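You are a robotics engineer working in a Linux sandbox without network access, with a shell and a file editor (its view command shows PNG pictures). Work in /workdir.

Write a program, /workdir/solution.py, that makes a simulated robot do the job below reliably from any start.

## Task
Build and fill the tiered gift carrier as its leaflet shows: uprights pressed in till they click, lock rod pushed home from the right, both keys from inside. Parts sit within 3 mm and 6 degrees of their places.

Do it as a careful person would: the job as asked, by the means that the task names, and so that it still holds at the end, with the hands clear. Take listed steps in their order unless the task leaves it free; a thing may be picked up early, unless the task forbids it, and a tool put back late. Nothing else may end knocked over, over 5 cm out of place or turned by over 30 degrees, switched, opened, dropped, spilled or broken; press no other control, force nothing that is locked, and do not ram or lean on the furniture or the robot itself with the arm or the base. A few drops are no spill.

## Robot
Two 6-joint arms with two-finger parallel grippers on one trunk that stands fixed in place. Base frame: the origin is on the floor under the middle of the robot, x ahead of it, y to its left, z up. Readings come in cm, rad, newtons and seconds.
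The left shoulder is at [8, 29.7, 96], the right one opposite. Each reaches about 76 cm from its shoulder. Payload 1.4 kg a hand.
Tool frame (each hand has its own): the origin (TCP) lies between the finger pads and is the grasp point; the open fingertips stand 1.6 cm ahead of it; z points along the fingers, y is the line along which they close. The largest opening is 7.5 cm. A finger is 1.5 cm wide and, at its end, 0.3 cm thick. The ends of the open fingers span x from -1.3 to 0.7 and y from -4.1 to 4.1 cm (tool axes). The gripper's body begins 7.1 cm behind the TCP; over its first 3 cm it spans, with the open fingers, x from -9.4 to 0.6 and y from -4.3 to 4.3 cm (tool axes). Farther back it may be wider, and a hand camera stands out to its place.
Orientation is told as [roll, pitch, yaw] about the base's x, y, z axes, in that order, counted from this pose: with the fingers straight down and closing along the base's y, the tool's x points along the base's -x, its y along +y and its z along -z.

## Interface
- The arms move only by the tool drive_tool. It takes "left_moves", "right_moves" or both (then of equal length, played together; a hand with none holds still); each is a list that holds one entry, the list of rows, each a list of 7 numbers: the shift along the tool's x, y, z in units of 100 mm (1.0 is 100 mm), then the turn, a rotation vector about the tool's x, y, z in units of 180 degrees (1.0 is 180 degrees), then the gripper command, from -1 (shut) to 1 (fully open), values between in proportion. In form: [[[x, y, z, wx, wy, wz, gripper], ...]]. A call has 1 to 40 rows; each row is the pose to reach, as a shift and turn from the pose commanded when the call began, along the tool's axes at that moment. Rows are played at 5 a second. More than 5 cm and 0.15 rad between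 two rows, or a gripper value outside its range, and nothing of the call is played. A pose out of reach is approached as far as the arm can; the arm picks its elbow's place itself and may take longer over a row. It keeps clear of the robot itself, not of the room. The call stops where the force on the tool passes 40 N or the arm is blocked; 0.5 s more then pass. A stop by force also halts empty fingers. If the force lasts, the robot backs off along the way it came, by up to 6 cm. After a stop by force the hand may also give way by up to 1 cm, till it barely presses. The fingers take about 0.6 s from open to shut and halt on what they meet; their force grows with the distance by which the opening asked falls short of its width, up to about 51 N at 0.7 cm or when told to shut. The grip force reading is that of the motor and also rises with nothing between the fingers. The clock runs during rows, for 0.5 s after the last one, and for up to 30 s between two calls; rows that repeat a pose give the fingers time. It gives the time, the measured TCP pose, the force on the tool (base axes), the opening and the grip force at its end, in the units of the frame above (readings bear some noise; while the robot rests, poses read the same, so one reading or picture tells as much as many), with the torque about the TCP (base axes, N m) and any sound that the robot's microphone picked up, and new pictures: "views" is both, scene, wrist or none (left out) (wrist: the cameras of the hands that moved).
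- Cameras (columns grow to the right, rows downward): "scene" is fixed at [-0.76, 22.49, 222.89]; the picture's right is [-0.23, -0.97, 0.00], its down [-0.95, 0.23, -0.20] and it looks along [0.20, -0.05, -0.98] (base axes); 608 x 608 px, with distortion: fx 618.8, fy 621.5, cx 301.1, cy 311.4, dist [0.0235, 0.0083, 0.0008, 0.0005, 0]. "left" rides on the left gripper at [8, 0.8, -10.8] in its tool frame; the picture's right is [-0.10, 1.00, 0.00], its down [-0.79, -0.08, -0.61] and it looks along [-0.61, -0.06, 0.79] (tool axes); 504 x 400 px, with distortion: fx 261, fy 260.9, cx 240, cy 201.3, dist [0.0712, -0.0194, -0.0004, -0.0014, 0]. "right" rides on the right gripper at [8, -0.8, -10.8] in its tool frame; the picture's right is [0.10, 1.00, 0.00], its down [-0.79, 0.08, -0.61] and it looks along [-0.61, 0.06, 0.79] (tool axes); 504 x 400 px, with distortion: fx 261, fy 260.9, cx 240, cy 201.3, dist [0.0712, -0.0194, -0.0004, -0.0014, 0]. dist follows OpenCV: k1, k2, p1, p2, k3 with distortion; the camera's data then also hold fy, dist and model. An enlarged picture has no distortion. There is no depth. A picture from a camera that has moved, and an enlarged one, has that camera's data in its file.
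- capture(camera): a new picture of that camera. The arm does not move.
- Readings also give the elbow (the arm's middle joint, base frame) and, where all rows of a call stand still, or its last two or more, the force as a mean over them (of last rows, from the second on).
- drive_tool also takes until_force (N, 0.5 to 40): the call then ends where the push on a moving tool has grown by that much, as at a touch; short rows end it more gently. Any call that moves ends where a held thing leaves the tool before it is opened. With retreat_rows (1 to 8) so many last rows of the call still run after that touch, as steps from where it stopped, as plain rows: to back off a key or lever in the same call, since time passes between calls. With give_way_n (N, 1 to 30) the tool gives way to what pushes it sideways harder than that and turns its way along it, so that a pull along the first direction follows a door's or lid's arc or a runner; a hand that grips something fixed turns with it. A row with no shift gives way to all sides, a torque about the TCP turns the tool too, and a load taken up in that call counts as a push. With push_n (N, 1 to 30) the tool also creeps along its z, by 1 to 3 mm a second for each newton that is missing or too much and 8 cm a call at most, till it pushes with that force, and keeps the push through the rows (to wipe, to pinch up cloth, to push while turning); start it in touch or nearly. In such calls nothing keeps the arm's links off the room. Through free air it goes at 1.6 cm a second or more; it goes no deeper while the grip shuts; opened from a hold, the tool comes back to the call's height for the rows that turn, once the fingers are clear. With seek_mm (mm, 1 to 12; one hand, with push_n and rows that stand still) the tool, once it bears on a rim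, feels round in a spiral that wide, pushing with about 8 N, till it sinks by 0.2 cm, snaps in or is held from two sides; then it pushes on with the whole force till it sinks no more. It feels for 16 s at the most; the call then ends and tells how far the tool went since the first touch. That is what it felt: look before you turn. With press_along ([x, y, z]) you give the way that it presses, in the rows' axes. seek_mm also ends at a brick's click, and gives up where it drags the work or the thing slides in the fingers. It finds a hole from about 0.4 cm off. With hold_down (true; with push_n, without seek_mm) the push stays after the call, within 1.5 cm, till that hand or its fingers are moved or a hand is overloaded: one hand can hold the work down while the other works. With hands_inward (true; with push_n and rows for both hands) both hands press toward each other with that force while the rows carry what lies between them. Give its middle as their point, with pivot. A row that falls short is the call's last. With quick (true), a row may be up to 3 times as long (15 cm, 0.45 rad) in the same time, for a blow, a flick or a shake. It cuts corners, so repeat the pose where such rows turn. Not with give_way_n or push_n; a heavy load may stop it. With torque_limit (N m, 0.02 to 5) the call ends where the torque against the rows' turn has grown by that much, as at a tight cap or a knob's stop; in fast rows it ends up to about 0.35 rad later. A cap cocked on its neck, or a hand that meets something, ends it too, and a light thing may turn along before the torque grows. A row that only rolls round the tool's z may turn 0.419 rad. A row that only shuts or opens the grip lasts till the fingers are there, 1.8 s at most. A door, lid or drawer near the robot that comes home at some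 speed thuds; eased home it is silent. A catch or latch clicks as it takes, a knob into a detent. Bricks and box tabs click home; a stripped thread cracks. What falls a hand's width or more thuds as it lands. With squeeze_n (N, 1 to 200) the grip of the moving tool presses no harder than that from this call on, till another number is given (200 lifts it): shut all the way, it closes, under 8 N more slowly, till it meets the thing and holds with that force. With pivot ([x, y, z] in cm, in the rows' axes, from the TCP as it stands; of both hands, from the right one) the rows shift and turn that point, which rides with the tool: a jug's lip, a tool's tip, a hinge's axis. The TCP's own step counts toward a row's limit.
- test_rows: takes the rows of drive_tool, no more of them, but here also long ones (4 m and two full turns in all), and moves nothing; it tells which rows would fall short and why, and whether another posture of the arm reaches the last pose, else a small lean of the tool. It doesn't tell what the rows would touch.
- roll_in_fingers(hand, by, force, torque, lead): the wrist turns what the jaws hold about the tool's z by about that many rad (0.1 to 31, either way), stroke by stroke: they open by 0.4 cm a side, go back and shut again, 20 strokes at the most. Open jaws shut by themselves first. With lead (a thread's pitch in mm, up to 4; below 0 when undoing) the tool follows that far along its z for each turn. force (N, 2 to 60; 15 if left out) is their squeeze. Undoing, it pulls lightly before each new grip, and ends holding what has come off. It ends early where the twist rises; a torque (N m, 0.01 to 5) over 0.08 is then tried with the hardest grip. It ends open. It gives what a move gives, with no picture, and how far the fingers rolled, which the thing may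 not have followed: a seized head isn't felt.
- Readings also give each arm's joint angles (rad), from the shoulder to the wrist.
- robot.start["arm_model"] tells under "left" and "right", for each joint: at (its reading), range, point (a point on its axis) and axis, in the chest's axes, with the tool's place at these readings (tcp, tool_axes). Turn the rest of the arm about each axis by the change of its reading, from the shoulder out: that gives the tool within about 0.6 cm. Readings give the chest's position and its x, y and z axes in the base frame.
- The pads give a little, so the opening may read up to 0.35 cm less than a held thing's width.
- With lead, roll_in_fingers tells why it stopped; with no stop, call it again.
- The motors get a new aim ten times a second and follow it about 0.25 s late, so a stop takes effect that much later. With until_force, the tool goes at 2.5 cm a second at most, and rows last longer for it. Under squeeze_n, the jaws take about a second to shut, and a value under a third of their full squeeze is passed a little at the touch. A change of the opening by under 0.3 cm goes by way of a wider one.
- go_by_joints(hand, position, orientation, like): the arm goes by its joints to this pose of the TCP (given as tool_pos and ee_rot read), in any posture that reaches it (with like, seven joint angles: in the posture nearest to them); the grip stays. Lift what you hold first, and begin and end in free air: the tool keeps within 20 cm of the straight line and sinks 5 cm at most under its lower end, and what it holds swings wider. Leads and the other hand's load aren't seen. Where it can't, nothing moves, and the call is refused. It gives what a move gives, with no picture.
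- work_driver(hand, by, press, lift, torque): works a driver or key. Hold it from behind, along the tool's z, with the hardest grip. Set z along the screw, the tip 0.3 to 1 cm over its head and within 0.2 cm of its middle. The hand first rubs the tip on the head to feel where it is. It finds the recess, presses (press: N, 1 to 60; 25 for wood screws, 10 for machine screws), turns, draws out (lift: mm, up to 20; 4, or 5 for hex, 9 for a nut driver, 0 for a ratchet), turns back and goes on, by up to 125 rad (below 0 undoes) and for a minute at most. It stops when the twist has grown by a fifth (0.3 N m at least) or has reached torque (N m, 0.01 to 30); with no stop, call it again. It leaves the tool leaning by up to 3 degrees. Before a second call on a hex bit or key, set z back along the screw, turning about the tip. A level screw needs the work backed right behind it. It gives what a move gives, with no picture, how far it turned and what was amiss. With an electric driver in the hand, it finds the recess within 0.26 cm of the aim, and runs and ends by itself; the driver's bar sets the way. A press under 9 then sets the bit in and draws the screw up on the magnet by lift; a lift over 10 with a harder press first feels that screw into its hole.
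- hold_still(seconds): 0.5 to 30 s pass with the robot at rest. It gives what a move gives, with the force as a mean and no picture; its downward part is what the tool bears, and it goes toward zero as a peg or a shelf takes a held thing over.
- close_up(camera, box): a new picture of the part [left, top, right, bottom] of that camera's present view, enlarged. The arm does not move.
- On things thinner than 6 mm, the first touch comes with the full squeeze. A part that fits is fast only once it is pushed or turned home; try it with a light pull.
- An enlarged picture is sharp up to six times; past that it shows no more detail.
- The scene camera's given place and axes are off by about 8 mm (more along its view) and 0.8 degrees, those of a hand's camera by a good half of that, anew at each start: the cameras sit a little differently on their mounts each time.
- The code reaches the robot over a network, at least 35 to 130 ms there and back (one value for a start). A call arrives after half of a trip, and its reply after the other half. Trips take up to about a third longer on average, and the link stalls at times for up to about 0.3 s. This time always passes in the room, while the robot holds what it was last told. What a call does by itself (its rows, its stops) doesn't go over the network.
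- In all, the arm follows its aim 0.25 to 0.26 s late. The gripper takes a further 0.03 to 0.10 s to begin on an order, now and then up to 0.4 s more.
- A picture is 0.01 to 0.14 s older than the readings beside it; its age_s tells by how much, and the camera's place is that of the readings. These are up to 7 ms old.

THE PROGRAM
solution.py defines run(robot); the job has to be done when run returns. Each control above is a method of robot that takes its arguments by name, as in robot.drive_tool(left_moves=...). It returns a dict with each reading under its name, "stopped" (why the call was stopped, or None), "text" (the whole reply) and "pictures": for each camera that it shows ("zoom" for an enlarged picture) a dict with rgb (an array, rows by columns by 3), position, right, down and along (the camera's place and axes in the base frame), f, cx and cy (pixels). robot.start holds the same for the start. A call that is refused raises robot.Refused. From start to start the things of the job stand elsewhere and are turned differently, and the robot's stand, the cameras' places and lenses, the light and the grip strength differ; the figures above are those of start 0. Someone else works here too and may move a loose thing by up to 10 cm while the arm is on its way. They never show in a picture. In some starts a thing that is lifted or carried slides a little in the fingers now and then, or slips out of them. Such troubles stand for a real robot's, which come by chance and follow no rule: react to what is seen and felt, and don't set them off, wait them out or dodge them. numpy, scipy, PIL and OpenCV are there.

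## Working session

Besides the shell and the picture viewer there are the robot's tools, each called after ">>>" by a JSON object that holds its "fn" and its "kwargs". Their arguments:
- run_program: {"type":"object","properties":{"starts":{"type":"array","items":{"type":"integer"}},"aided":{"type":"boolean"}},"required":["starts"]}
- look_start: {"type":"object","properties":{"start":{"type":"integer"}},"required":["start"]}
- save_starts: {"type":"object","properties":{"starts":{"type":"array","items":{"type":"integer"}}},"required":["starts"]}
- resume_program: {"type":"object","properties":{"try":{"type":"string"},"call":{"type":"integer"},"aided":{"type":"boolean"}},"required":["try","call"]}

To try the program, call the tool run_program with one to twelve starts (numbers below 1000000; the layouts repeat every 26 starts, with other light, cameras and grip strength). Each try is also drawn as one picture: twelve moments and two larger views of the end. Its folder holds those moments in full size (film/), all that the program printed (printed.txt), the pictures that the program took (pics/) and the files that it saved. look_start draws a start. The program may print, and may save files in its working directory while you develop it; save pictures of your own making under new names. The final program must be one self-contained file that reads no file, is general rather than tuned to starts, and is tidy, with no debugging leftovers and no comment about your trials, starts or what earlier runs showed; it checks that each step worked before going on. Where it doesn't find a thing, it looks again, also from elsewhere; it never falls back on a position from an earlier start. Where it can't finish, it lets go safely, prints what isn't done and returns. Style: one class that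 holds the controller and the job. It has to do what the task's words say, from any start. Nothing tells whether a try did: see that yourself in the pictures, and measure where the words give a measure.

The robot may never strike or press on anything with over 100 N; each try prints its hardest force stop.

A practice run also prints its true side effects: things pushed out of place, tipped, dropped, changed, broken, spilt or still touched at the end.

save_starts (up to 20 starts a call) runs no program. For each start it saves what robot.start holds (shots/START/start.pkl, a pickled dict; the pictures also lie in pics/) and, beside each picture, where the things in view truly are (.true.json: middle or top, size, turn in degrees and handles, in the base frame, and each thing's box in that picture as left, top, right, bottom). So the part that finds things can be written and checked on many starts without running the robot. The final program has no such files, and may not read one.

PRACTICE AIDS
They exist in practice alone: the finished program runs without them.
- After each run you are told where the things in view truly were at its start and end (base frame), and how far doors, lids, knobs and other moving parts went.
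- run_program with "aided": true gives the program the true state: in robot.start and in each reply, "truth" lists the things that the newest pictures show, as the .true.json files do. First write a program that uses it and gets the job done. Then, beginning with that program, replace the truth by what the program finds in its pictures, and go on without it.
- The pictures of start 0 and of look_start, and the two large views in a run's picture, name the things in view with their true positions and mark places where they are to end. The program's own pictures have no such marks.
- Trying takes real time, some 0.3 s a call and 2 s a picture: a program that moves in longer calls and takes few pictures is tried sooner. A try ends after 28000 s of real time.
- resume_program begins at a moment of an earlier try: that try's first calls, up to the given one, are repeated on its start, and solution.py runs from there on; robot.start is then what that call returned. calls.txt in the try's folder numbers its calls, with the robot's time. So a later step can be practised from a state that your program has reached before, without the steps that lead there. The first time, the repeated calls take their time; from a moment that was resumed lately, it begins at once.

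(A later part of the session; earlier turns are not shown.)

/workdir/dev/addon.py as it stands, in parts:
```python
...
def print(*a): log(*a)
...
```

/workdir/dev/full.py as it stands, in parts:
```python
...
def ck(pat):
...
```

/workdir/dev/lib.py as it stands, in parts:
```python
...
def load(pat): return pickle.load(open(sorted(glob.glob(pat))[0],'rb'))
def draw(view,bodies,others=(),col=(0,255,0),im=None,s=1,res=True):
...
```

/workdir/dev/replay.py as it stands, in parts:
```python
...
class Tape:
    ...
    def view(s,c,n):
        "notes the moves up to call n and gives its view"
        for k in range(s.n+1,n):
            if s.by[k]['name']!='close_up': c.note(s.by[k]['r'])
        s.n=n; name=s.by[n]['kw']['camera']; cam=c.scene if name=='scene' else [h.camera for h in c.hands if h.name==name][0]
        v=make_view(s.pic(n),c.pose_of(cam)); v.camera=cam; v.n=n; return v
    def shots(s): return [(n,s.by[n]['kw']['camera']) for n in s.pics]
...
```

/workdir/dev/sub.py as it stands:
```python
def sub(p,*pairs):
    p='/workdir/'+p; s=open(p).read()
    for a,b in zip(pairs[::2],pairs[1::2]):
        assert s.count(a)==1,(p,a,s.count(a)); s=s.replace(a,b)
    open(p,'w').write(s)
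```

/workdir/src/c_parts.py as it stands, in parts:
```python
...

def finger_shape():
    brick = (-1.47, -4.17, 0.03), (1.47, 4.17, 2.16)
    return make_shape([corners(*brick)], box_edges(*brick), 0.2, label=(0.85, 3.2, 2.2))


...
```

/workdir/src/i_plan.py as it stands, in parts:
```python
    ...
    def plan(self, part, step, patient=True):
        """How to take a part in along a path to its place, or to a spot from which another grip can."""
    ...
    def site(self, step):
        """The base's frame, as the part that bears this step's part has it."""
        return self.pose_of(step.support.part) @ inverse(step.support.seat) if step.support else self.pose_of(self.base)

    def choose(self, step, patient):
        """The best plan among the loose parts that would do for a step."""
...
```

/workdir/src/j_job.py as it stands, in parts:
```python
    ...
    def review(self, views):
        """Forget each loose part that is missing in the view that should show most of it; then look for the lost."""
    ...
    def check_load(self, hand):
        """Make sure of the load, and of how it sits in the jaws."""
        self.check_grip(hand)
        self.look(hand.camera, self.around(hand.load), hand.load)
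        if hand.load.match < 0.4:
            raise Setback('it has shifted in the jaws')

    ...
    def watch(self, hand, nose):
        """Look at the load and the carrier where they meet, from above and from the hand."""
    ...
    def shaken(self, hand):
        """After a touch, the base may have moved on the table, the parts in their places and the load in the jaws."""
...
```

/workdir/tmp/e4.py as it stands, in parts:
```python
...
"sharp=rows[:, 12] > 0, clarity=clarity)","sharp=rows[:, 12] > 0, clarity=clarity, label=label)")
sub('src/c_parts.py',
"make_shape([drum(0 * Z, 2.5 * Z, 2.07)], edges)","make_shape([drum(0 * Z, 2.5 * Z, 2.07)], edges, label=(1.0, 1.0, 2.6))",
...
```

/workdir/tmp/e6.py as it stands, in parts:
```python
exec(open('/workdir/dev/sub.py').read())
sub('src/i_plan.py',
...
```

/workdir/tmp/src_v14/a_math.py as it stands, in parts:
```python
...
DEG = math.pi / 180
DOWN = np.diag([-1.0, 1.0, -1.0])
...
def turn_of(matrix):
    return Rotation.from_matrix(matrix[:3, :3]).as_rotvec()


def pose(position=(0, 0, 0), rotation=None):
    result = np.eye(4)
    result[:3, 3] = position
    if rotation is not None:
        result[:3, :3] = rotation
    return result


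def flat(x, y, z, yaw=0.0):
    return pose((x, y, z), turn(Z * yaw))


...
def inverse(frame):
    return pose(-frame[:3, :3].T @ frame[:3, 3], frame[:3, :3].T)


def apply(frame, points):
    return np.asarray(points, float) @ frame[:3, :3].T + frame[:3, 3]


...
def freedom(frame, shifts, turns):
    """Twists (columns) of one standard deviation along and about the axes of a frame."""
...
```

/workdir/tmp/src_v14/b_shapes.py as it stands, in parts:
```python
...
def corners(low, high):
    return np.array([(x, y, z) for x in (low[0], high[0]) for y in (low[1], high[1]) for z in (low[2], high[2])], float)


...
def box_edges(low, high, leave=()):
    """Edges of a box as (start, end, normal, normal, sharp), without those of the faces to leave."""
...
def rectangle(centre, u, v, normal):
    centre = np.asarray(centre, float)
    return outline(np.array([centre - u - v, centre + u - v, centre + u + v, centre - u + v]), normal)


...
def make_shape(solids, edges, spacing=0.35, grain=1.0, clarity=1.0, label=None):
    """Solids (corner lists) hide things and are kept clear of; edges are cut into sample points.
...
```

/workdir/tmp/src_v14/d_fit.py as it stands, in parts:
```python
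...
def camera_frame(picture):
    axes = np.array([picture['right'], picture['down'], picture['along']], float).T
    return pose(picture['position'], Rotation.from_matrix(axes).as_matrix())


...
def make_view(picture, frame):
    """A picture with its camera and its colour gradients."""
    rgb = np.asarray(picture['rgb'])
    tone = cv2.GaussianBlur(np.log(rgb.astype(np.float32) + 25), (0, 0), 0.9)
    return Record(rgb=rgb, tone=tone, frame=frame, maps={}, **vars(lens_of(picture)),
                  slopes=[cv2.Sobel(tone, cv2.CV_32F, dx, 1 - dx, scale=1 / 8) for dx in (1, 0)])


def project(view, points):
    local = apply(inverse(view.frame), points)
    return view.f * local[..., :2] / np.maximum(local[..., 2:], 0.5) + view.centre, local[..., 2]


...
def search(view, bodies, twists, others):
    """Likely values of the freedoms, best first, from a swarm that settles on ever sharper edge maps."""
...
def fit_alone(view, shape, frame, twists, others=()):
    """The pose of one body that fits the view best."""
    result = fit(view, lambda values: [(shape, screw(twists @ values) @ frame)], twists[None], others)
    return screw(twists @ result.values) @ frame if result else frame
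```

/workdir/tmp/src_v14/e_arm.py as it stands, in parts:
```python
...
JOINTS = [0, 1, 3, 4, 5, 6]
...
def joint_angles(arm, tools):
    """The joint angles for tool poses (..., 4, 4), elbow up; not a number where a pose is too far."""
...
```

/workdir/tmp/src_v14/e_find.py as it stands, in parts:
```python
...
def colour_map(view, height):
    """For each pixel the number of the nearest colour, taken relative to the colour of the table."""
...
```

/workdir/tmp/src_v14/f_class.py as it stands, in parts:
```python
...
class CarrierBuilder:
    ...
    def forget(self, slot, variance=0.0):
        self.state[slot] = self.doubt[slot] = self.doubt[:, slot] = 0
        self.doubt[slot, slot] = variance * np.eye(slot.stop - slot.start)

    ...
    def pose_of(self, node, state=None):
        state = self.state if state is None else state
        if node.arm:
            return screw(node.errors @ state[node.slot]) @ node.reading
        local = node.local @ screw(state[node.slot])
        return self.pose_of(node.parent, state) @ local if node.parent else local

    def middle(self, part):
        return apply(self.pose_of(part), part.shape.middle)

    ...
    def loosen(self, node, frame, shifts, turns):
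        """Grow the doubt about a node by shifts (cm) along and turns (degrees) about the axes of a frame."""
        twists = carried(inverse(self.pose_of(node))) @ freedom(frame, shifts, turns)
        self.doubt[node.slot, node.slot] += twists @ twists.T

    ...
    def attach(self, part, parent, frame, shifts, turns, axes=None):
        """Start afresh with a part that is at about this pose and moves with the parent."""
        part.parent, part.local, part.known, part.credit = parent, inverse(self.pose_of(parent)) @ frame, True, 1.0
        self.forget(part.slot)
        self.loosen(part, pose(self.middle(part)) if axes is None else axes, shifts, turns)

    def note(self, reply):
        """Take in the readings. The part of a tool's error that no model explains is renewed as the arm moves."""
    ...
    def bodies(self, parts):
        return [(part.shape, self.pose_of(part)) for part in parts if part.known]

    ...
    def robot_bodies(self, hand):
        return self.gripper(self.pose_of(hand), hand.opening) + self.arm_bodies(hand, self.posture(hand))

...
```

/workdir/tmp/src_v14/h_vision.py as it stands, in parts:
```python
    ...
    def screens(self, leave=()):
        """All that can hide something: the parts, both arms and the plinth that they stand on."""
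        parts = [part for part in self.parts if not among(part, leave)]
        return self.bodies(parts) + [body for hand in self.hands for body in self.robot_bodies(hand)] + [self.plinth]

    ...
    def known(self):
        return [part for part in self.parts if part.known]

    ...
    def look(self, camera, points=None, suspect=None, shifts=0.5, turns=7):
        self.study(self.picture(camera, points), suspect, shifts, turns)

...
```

View /workdir/tmp/a.jpg

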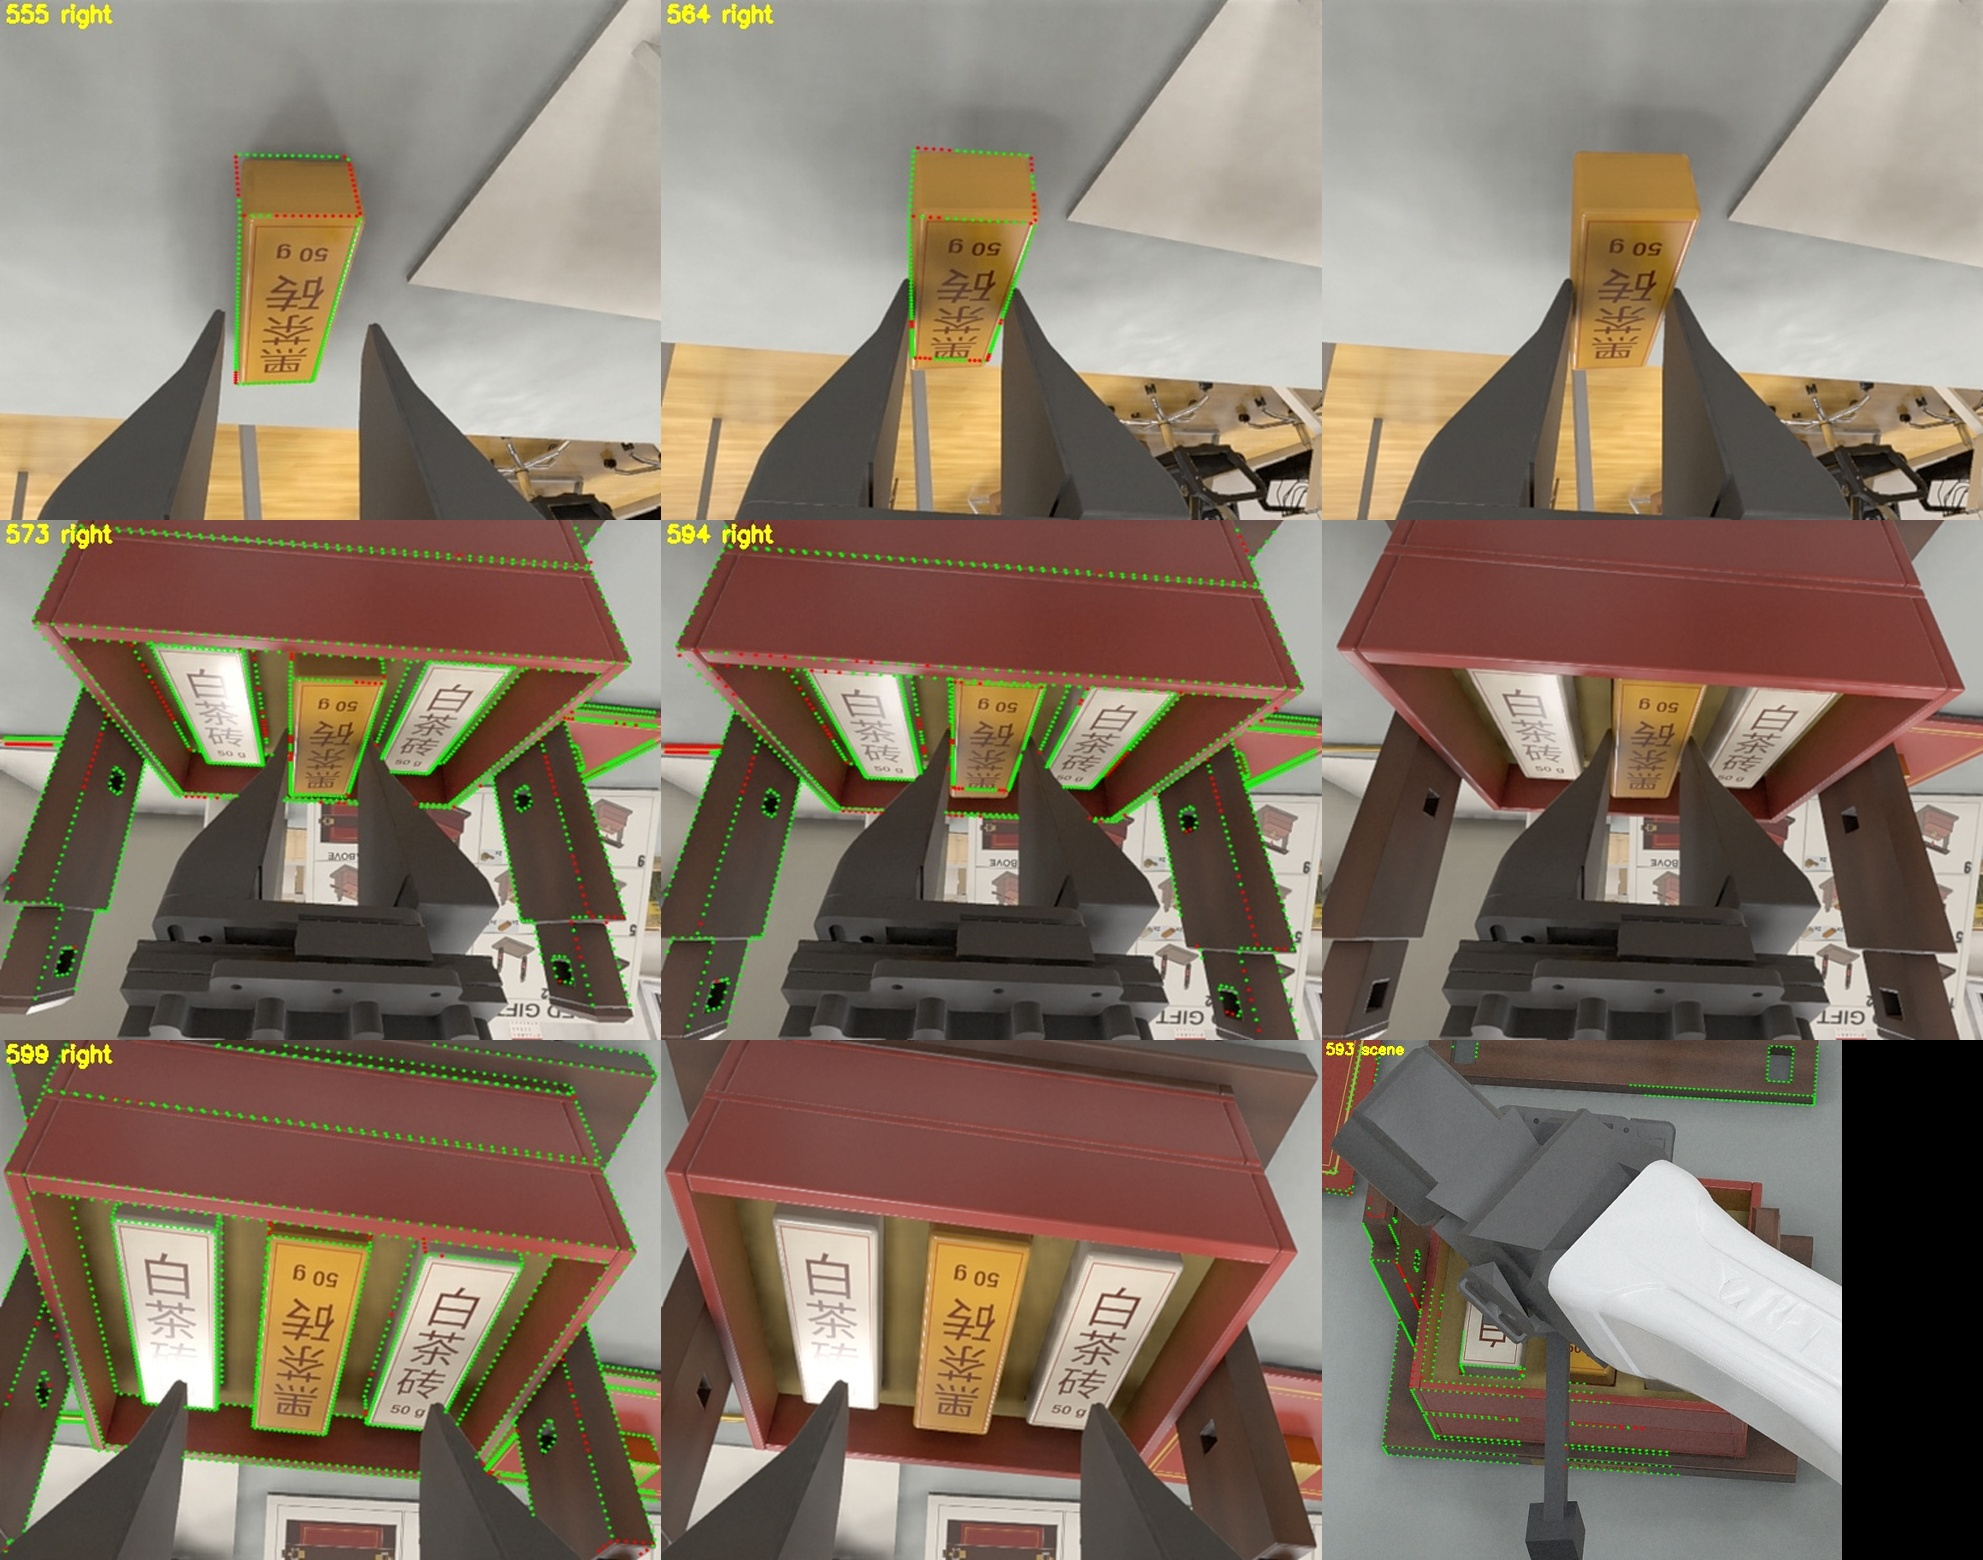

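```bash
cd /workdir; cat > tmp/border.py <<'E'
exec(open('/workdir/dev/replay.py').read())
import re
S=60; xs=np.arange(-1.8,1.8,1/S); ys=np.arange(-4.6,4.6,1/S); out={}
for run in sorted(glob.glob('/workdir/runs/040_start*'))[:8]:
    t=Tape(os.path.basename(run))
    for s in (9,10,11):
        f=glob.glob(run+'/ck_*_s%d.pkl'%s)[0]; c=ck(f); n=int(re.search(r'ck_(\d+)',f).group(1))
        m=[k for k,cam in t.shots() if k<n and cam!='scene'][-1]; t.n=m; v=t.view(c,m); p=c.steps[s-1].part; F=c.pose_of(p)
        F=fit_alone(v,p.shape,F,freedom(F,0.08,0.5),c.screens([p]))
        if (F[:3,1]@(v.frame[:3,3]-F[:3,3]))<0: F=F@flat(0,0,0,math.pi)
        P=apply(F,np.dstack([*np.meshgrid(xs,ys),np.full((len(ys),len(xs)),2.2)]))
        out.setdefault(s==11,[]).append(cv2.remap(np.ascontiguousarray(v.rgb[...,::-1]),project(v,P)[0].astype(np.float32),None,cv2.INTER_CUBIC))
rows=[]
for k,L in out.items():
    A=np.mean(L,0); g=np.log(A[...,1]+25)
    px=g[np.abs(ys)<3].mean(0); py=g[:,np.abs(xs)<1].mean(1)
    for nm,p,a in (('x',px,xs),('y',py,ys)):
        d=np.gradient(p); pk=[(round(float(a[i]),2),round(float(d[i]*S),1)) for i in range(1,len(d)-1) if abs(d[i])>abs(d[i-1]) and abs(d[i])>=abs(d[i+1]) and abs(d[i]*S)>0.5 and abs(a[i])>(1 if nm=='x' else 3.5)]
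        print('orange' if k else 'white',nm,pk)
    rows+= [A.astype(np.uint8)]+L[:3]
cv2.imwrite('/workdir/tmp/a.jpg',np.hstack(rows))
E
OMP_NUM_THREADS=1 python3 tmp/border.py
```

```text
white x [(-1.68, 0.9), (-1.6, -1.0), (-1.45, 4.9), (-1.32, -2.1), (-1.25, 1.2), (-1.18, 1.4), (1.17, -2.4), (1.23, 1.1), (1.47, -4.8), (1.75, -1.9)]
white y [(-4.38, 1.2), (-4.15, 9.9), (-4.0, -1.2), (-3.92, 2.1), (3.92, -1.9), (4.0, 2.2), (4.17, -3.9), (4.33, -1.8), (4.52, -0.6)]
orange x [(-1.62, -0.6), (-1.48, 4.8), (-1.37, 3.7), (-1.3, -2.5), (-1.22, 1.3), (1.22, -3.1), (1.32, 2.9), (1.4, -4.4), (1.48, -10.2), (1.57, 2.8)]
orange y [(-4.28, -1.8), (-4.17, 10.6), (-3.9, 0.7), (3.78, -0.7), (3.85, 0.6), (3.92, -3.9), (3.98, 3.6), (4.05, -2.7), (4.12, 0.7), (4.2, -5.5), (4.35, -3.2), (4.47, 1.3), (4.53, -0.7)]
```

View /workdir/tmp/a.jpg

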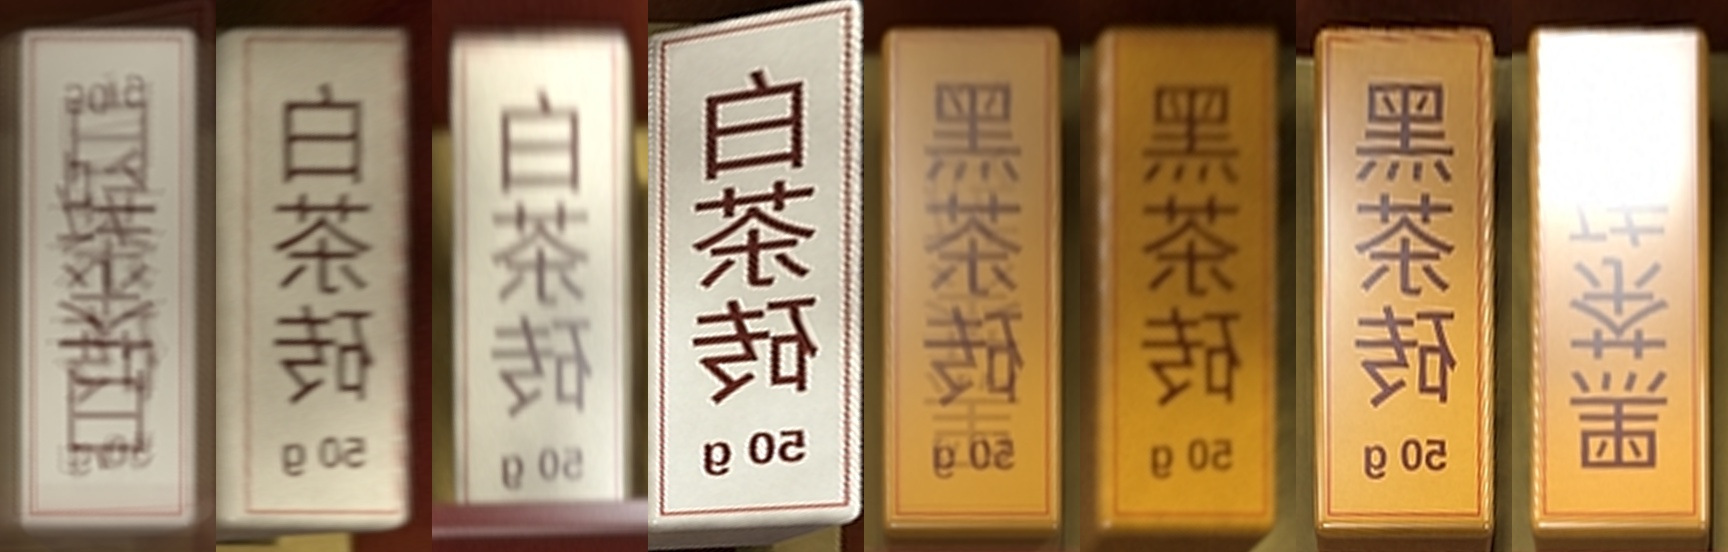

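```bash
cd /workdir; cat > tmp/incol.py <<'E'
exec(open('/workdir/dev/replay.py').read())
import re
pal=np.array([(150,150,150),(80,80,80),(0,0,0),(255,255,255),(40,60,110),(0,0,220),(0,220,220),(0,120,255),(255,100,0),(0,180,0)],np.uint8)
ims=[]
for run in sorted(glob.glob('/workdir/runs/040_start*')):
    t=Tape(os.path.basename(run)); f=glob.glob(run+'/ck_*_s11.pkl')[0]; c=ck(f); n=int(re.search(r'ck_(\d+)',f).group(1))
    best=None
    for m in [k for k,cam in t.shots() if n-3<k<n+22 and cam=='scene']:
        t.n=m; v=t.view(c,m); P=project(v,apply(c.pose_of(c.steps[7].part),c.steps[7].part.shape.hull))[0]
        if P.min()<0 or P.max()>v.size[0]: continue
        x,y,w,h=cv2.boundingRect(P.astype(np.int32)); cm=colour_map(v,74)[y:y+h,x:x+w]; sc=np.isin(cm,(6,7)).mean()
        if best is None or sc>best[0]: best=sc,np.vstack([cv2.resize(i,(240,200),interpolation=cv2.INTER_NEAREST) for i in (v.rgb[y:y+h,x:x+w,::-1],pal[cm])])
    if best: ims.append(best[1])
ims+=[0*ims[0]]*(-len(ims)%6)
cv2.imwrite('/workdir/tmp/a.jpg',np.vstack([np.hstack(ims[k:k+6]) for k in range(0,len(ims),6)]))
E
OMP_NUM_THREADS=1 python3 tmp/incol.py
```

```text
(no output)
```

View /workdir/tmp/a.jpg

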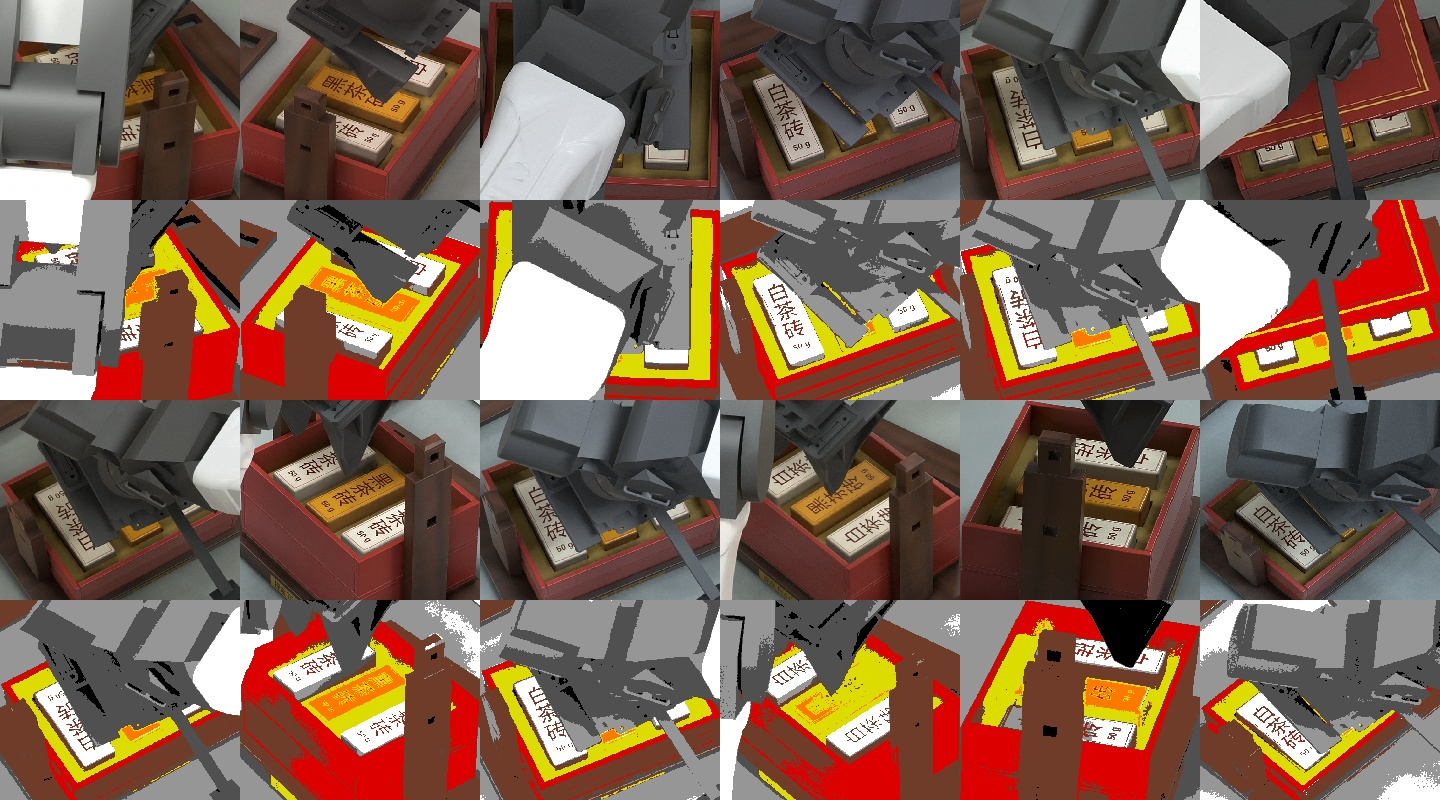

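```bash
cd /workdir; sed -n 1,60p dev/lib.py | cut -c1-200; cat > tmp/r226.py <<'E'
exec(open('/workdir/dev/replay.py').read())
import sys
d='/workdir/runs/041_start226'
C=[int(l.split()[0]) for l in open(d+'/calls.txt') if 'close_up' in l]
FS=dict(zip(C,sorted(glob.glob(d+'/pics/*zoom.json'),key=lambda f:int(os.path.basename(f).split('_')[0]))[-len(C):]))
def pic(n):
    p=json.load(open(FS[n])); p['rgb']=cv2.imread(FS[n][:-4]+'png')[...,::-1]; return p
def cam_of(c,n):
    p=np.array(pic(n)['position']); return c.scene if p[2]>150 else None
def set_hands(c,poses):
    r={}
    for h in c.hands:
        T=poses.get(h.name,h.reading); q=np.zeros(7); q[JOINTS]=joint_angles(h.arm,T)
        r.update({h.name+'_tool_pos':T[:3,3],h.name+'_ee_rot':Rotation.from_matrix(T[:3,:3]@DOWN).as_euler('xyz'),h.name+'_joint angles':q,h.name+'_opening':2.96,h.name+'_grasp_force':20,h.name+'_contact_force':np.zeros(3)})
    c.note(r)
PARK={s:flat(6,55*k,100,90*DEG*k)@pose(rotation=DOWN) for s,k in (('left',1),('right',-1))}
def feed(c,ns,hand):
    hp=[n for n in ns if cam_of(c,n) is None]
    if hp: set_hands(c,{hand.name:camera_frame(pic(hp[0]))@inverse(hand.camera.local)})
    q=list(ns)
    def picture(camera,points=None):
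        n=q.pop(0); v=make_view(pic(n),c.pose_of(camera)); v.camera=camera; c.last=v; v.n=n; return v
    c.picture=picture
def start():
    c=ck('/workdir/runs/043_start226/ck_*_s10.pkl'); set_hands(c,PARK); return c
if __name__=='__main__':
    c=start(); h=c.hands[1]; st=c.steps[10]; plan=c.choose(st,True); p=plan.part
    feed(c,[535,536],h); c.loosen(p,pose(c.middle(p)),(0.2,0.2,0),(0,0,2)); c.review([c.picture(h.camera),c.picture(c.scene)])
    for n in (537,539): feed(c,[n],h); c.look(h.camera,None,p,(0.5,0.5,0),(0,0,7))
    feed(c,[548],h); T=c.pose_of(h); c.attach(p,h,T@inverse(plan.grip.tool),(0.12,0.06,0.12),(1.5,3,1.5),T); c.forget(h.haze,1.0); h.load,h.width=p,2.97
    def show(n):
        L=inverse(c.pose_of(h))@c.pose_of(p)@plan.grip.tool; S=inverse(c.site(st)@st.place)@c.pose_of(p); print(n,'m %.2f'%p.match,'held',L[:3,3].round(2),(turn_of(L)/DEG).round(1),'haze %.1f'%c.state[h.haze][0],'site',S[:3,3].round(2),'tilt %.1f'%(S[2,1]/DEG))
        cv2.imwrite('/workdir/runs/041_start226/v%04d.jpg'%n,draw(c.last,c.bodies(c.known()),[b for q in c.hands for b in c.robot_bodies(q)]))
    c.check_load(h); show(548); c.loosen(c.base,c.pose_of(c.base),(0.5,0.5,0),(0,0,1.5))
    feed(c,[551],h); c.check_load(h); show(551)
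    for n in (553,556,560,579,596,602,608,613,622,627,631,635):
        if n in (579,596,622): c.shaken(h)
        feed(c,[n-1,n],h); c.watch(h,np.zeros((1,3))); show(n)
E
OMP_NUM_THREADS=1 python3 tmp/r226.py
```

```text
import glob,pickle,time,os
for _f in sorted(glob.glob('/workdir/src/[a-e]_*.py')): exec(compile(open(_f).read(),_f,'exec'))
np.set_printoptions(precision=3,suppress=True,linewidth=170)
def load(pat): return pickle.load(open(sorted(glob.glob(pat))[0],'rb'))
def draw(view,bodies,others=(),col=(0,255,0),im=None,s=1,res=True):
    if im is None:
        im=(255*(view.rgb[...,::-1]/255.)**0.7).astype(np.uint8)
        im=cv2.resize(im,None,fx=s,fy=s,interpolation=cv2.INTER_CUBIC) if s!=1 else im.copy()
    e=visible_edges(view,bodies,others) if bodies else None
    if e is None or len(e.owner)==0: return im
    st,tr=edge_steps(view,e,1.5)
    for u,a,b in zip(e.pixels,st,tr):
        c=col if (not res or (abs(a)<1.5 and b>0.5)) else (0,0,255)
        cv2.circle(im,tuple(np.round(((u+0.5)*s-0.5)*16).astype(int)),12,c,-1,cv2.LINE_AA,4)
    return im
def mont(ims,cols,out='/workdir/tmp/a.png',scale=1):
    H=max(i.shape[0] for i in ims); W=max(i.shape[1] for i in ims)
    rows=(len(ims)+cols-1)//cols; M=np.zeros((rows*H,cols*W,3),np.uint8)
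    for k,i in enumerate(ims): M[k//cols*H:k//cols*H+i.shape[0],k%cols*W:k%cols*W+i.shape[1]]=i
    if scale!=1: M=cv2.resize(M,None,fx=scale,fy=scale,interpolation=cv2.INTER_AREA)
    cv2.imwrite(out,M)
def from_truth(t):
    x,y,z=t['centre']; a=t['yaw']*DEG; n=t['name']; z0=t['foot_top_z'][0]
    k={'carrier base':'base','round-welled tray':'round','slotted tray':'slotted','little tea tin':'tin','wrapped tea finger':'finger','carrier lid':'lid','lock rod':'rod','carrier handle bar':'bar','
    if k is None: return None
    F=flat(x,y,z0,a)
    if k=='rod': F=flat(x,y,z,a)@pose((0,0,0),turn(-Y*1.35*DEG))@pose((8.75,0,0))
    if k=='key': F=F@pose((-0.45,0,0))
    if k=='upright': F=flat(x,y,z,a)@pose((0,0,0),turn(Y*math.pi/2))@pose((0,0,-8.15))
    return k,F
def tool_pose(r,h): return pose(r[h+'_tool_pos'],Rotation.from_euler('xyz',r[h+'_ee_rot']).as_matrix()@np.diag([-1.,1,-1]))
def hand_bodies(S,T,op): return [(S['jaw1'],T@pose(Y*op/2)),(S['jaw0'],T@pose(-Y*op/2)),(S['palm'],T)]
def view_of(p): return make_view(p,camera_frame(p))
def raw(run):
    out=[]; f=open(sorted(glob.glob('/workdir/runs/%s/raw.pkl'%run) or glob.glob('/workdir/runs/%s*/raw.pkl'%run))[0],'rb')
    try:
        while True: out.append(pickle.load(f))
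    except EOFError: return out
def scatter(x,y,c=None,size=230,title=''):
    im=np.full((size,size,3),255,np.uint8); mx,my=np.abs(x).max()*1.05+1e-9,np.abs(y).max()*1.05+1e-9
    cv2.line(im,(size//2,0),(size//2,size),(200,200,200)); cv2.line(im,(0,size//2),(size,size//2),(200,200,200)); cv2.rectangle(im,(0,0),(size-1,size-1),(0,0,0))
    for k,(a,b) in enumerate(zip(x,y)): cv2.circle(im,(int(size/2*(1+a/mx)),int(size/2*(1-b/my))),2,(0,0,255) if c is not None and c[k] else (160,0,0),-1)
    cv2.putText(im,'%s x%.3g y%.3g'%(title,mx,my),(3,12),0,0.4,(0,0,0)); return im
548 m 0.81 held [-0.01  0.01  0.04] [ 0.4  3.8 -1.2] haze 0.6 site [44.97 16.21 -4.26] tilt 3.6
551 m 0.75 held [-0.01  0.02  0.04] [ 0.4  3.8 -1.3] haze 0.6 site [0.22 0.09 5.01] tilt -0.4
553 m 0.80 held [-0.05  0.02  0.09] [ 0.4  3.9 -1.3] haze 0.2 site [0.21 0.14 4.98] tilt -0.3
556 m 0.86 held [-0.06  0.03  0.1 ] [ 0.4  3.9 -1.4] haze 0.1 site [-0.13  0.27  1.03] tilt -0.6
560 m 0.85 held [-0.06  0.03  0.1 ] [ 0.4  3.9 -1.4] haze 0.0 site [-0.14  0.46  0.92] tilt -1.1
579 m 0.83 held [0.04 0.05 0.07] [ 0.5  3.5 -1.3] haze 0.0 site [-0.1   0.7   0.81] tilt -2.1
596 m 0.90 held [0.06 0.06 0.07] [ 0.6  3.1 -1.3] haze 0.0 site [-0.08  0.67  0.59] tilt -2.3
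602 m 0.94 held [-0.13  0.07  0.33] [ 1.  -1.9 -1.4] haze 0.0 site [-0.03  1.8   1.61] tilt -9.7
608 m 0.97 held [-0.13  0.07  0.34] [ 1.  -1.8 -1.5] haze 0.0 site [-0.09  1.76  1.57] tilt -9.2
613 m 0.85 held [-0.16  0.07  0.39] [ 0.9 -1.8 -1.5] haze -0.1 site [-0.49  1.79  1.78] tilt -3.8
622 m 0.84 held [-0.19  0.07  0.42] [ 0.8 -1.4 -1.6] haze -0.1 site [-0.47  1.73  1.95] tilt -2.4
627 m 0.93 held [-0.2   0.07  0.41] [ 0.8 -1.2 -1.6] haze -0.1 site [-0.55  1.78  2.07] tilt -9.9
631 m 0.84 held [-0.19  0.07  0.41] [ 0.7 -1.1 -1.6] haze -0.1 site [-0.65  1.75  2.55] tilt -7.4
635 m 0.86 held [-0.19  0.07  0.41] [ 0.7 -1.  -1.6] haze -0.1 site [-0.7   1.76  2.83] tilt -7.9
```

```bash
cd /workdir; python3 - <<'E'
exec(open('dev/sub.py').read())
sub('src/c_parts.py',"""def finger_shape():
    brick = (-1.47, -4.17, 0.03), (1.47, 4.17, 2.16)
    return make_shape([corners(*brick)], box_edges(*brick), 0.2, label=(0.85, 3.2, 2.2))""",
"""def finger_shape(strokes=()):
    brick = (-1.47, -4.17, 0.03), (1.47, 4.17, 2.16)
    return make_shape([corners(*brick)], box_edges(*brick) + list(strokes), 0.2, label=(0.85, 3.2, 2.2))""")
E
cat > tmp/x226.py <<'E'
__name__='x'; exec(open('/workdir/tmp/r226.py').read())
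def strokes_of(view,shape,frame,count,blur):
    half=shape.label.max(0)+(0.15,0.2,0); fine=0.04
    xs,ys=np.meshgrid(np.arange(-half[0],half[0],fine),np.arange(-half[1],half[1],fine)); points=np.dstack([xs,ys,np.full(xs.shape,half[2])])
    face=cv2.remap(view.tone[...,1],project(view,apply(frame,points))[0].astype(np.float32),None,cv2.INTER_CUBIC)
    found=[]
    for axis,along in ((0,X),(1,Y)):
        slope=np.abs(np.gradient(cv2.GaussianBlur(face,(0,0),sigmaX=(3,blur)[axis],sigmaY=(blur,3)[axis]),axis=axis))
        peaks=(slope>np.roll(slope,1,axis))&(slope>=np.roll(slope,-1,axis))&(np.indices(slope.shape)[1-axis]%5==2)
        best=points[peaks][np.argsort(-slope[peaks])[:count[axis]]]
        found+=[(p-0.1*along,p+0.1*along,Z,Z,True) for p in best]
    return found
def template(count,blur):
    c=ck('/workdir/runs/043_start226/ck_*_s11.pkl'); t=Tape('043_start226'); m=[k for k,cam in t.shots() if k<642 and cam!='scene'][-1]; t.n=m; v=t.view(c,m); p=c.steps[10].part; F=c.pose_of(p)
    F=fit_alone(v,p.shape,F,freedom(F,0.08,0.5),c.screens([p]))
    if (F[:3,1]@(v.frame[:3,3]-F[:3,3]))<0: F=F@flat(0,0,0,math.pi)
    return strokes_of(v,p.shape,F,count,blur)
def trial(mode,seed):
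    r=np.random.default_rng(seed); c=start(); h=c.hands[1]; st=c.steps[10]; plan=PLAN; p=c.parts[PI]
    for q in c.hands: c.state[q.slot][:18]+=0.05*r.normal(size=18)
    feed(c,[535,536],h); c.loosen(p,pose(c.middle(p)),(0.2,0.2,0),(0,0,2))
    if mode!='plain':
        S=rectangle((0,0,2.2),X*1.265,Y*3.96,Z) if mode=='border' else TPL[mode]; flip=lambda F:np.sign(F[:3,1]@(c.pose_of(h.camera)[:3,3]-F[:3,3]))
        sh=lambda s:finger_shape([(a*(s,s,1),b*(s,s,1),n,m,k) for a,b,n,m,k in S]); p.shape=sh(flip(c.pose_of(p)))
    c.review([c.picture(h.camera),c.picture(c.scene)])
    for n in (537,539): feed(c,[n],h); c.look(h.camera,None,p,(0.5,0.5,0),(0,0,7))
    feed(c,[548],h); T=c.pose_of(h); c.attach(p,h,T@pose(r.normal(size=3)*(0.2,0.02,0.2))@inverse(plan.grip.tool),(0.12,0.06,0.12),(1.5,3,1.5),T); c.forget(h.haze,1.0); h.load,h.width=p,2.97
    if mode!='plain': p.shape=sh(flip(c.pose_of(p)))
    c.check_load(h); c.loosen(c.base,c.pose_of(c.base),(0.5,0.5,0),(0,0,1.5)); feed(c,[551],h); c.check_load(h); out=[]
    for n in (553,556,560,579,596,602,608,622):
        if n in (579,596,622,602): c.shaken(h)
        feed(c,[n-1,n],h); c.watch(h,np.zeros((1,3))); S_=inverse(c.site(st)@st.place)@c.pose_of(p); m=apply(S_,p.shape.middle)
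        if n in (553,560,596,602,622): out.append('%5.2f %4.2f %5.1f m%.2f'%(m[1],m[2]-1.1,S_[2,1]/DEG*np.sign(S_[1,1]),p.match))
        if seed==0: cv2.imwrite('/workdir/runs/041_start226/v%04d.jpg'%(n+1000*MODES.index(mode)),draw(c.last,c.bodies([p]),c.screens([p])))
    print('%-7s'%mode,seed,' | '.join(out),flush=True)
c=start(); PLAN=c.choose(c.steps[10],True); PI=[q is PLAN.part for q in c.parts].index(True)
TPL=dict(a=template((50,20),0.7),b=template((100,40),0.7)); MODES=['plain','border','a','b']
for mode in sys.argv[1:]:
    for seed in range(3): trial(mode,seed)
E
export OMP_NUM_THREADS=1; (python3 tmp/x226.py plain a > tmp/o1.txt 2>&1 &) ; python3 tmp/x226.py border b > tmp/o2.txt 2>&1; sleep 5; cat tmp/o1.txt tmp/o2.txt
```

```text
plain   0  0.14 4.97  -0.1 m0.79 |  0.43 0.93   0.7 m0.83 |  0.80 0.72   5.4 m0.92 |  1.35 1.76   7.7 m0.85 |  1.41 2.18   0.3 m0.84
plain   1  0.15 4.94   1.2 m0.77 |  0.46 0.89   2.1 m0.79 |  0.79 0.49   3.3 m0.84 |  1.35 1.55   5.9 m0.78 |  1.41 1.87  -4.1 m0.73
plain   2  0.11 4.99   0.2 m0.83 |  0.43 0.93   1.0 m0.84 |  0.79 0.60   0.9 m0.86 |  1.27 1.66   3.3 m0.86 |  1.32 2.09  -4.2 m0.82
a       0  0.16 4.94   0.5 m0.80 |  0.46 0.89   1.3 m0.82 |  0.76 0.70   5.0 m0.93 |  1.31 1.77   7.8 m0.91 |  1.33 2.11  -2.7 m0.83
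a       1  0.14 4.95   0.7 m0.80 |  0.45 0.90   1.4 m0.81 |  0.74 0.68   4.3 m0.87 |  1.29 1.77   7.7 m0.91 |  1.34 2.09  -3.0 m0.83
a       2  0.09 5.12   5.1 m0.80 |  0.40 1.07   5.9 m0.80 |  0.77 0.75   6.1 m0.82 |  1.26 1.80   8.3 m0.77 |  1.30 2.28   1.7 m0.68
border  0  0.09 5.15   4.6 m0.83 |  0.40 1.10   5.5 m0.80 |  0.66 0.83   5.5 m0.93 |  1.14 1.88   7.5 m0.90 |  1.29 2.31   1.6 m0.78
border  1  0.09 5.19   3.8 m0.79 |  0.39 1.14   4.6 m0.80 |  0.67 0.82   5.4 m0.91 |  1.17 1.87   7.6 m0.89 |  1.31 2.25  -0.2 m0.83
border  2  0.06 5.22   3.2 m0.84 |  0.38 1.17   4.1 m0.83 |  0.74 0.77   5.3 m0.92 |  1.27 1.82   7.4 m0.87 |  1.32 2.24  -0.5 m0.81
b       0  0.15 4.95   0.5 m0.79 |  0.46 0.90   1.3 m0.80 |  0.65 0.59   2.4 m0.86 |  1.11 1.67   4.7 m0.78 |  1.33 2.22   0.5 m0.86
b       1  0.10 5.13   3.8 m0.80 |  0.40 1.08   4.6 m0.78 |  0.65 0.79   5.3 m0.92 |  1.14 1.85   7.6 m0.88 |  1.31 2.25   0.8 m0.85
b       2  0.06 5.22   2.7 m0.80 |  0.36 1.17   3.5 m0.79 |  0.68 0.77   5.2 m0.93 |  1.20 1.81   7.6 m0.90 |  1.29 2.26   0.8 m0.86
```

```bash
cd /workdir && wc -l src/* && cat mk.sh && cat dev/conf.py && cat dev/sub.py
```

```text
    92 src/a_math.py
   122 src/b_shapes.py
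   247 src/c_parts.py
   214 src/d_fit.py
   104 src/e_arm.py
   123 src/e_find.py
   198 src/f_class.py
   191 src/g_motion.py
   190 src/h_vision.py
   214 src/i_plan.py
   559 src/j_job.py
  2254 total
#!/bin/bash
# mk.sh -> development build; mk.sh final -> the plain program
cd /workdir; cat src/[a-z]_*.py > solution.py
[ "$1" = final ] || printf "\n\nexec(compile(open('/workdir/dev/addon.py').read(), 'addon', 'exec'))\n" >> solution.py
python3 -m pyflakes solution.py 2>/dev/null; python3 -c "compile(open('solution.py').read(),'s','exec')"; wc -l solution.py
WRAP='survey overview scan take choose withdraw let_go set_down put_away advance snap_in line_up insert do park travel recover push_home confirm back_out search_table attempt finish watch examine reach_for drop_off nudge identify foresight'.split()
STOP=16
def main(c):
    try:
        if c.done<0: c.survey(); c.done=0; c.save('survey')
        if c.done==0: c.bring_forward()
        while c.done<min(STOP,len(c.steps)):
            c.do(c.steps[c.done]); c.done+=1; c.save('s%d'%c.done)
    except Setback as e: _print('Stopped',e)
    c.finish()
    _print('done',c.done)

STOP=11; FRESH=221; FRESH_STOP=2
def sub(p,*pairs):
    p='/workdir/'+p; s=open(p).read()
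    for a,b in zip(pairs[::2],pairs[1::2]):
        assert s.count(a)==1,(p,a,s.count(a)); s=s.replace(a,b)
    open(p,'w').write(s)
```

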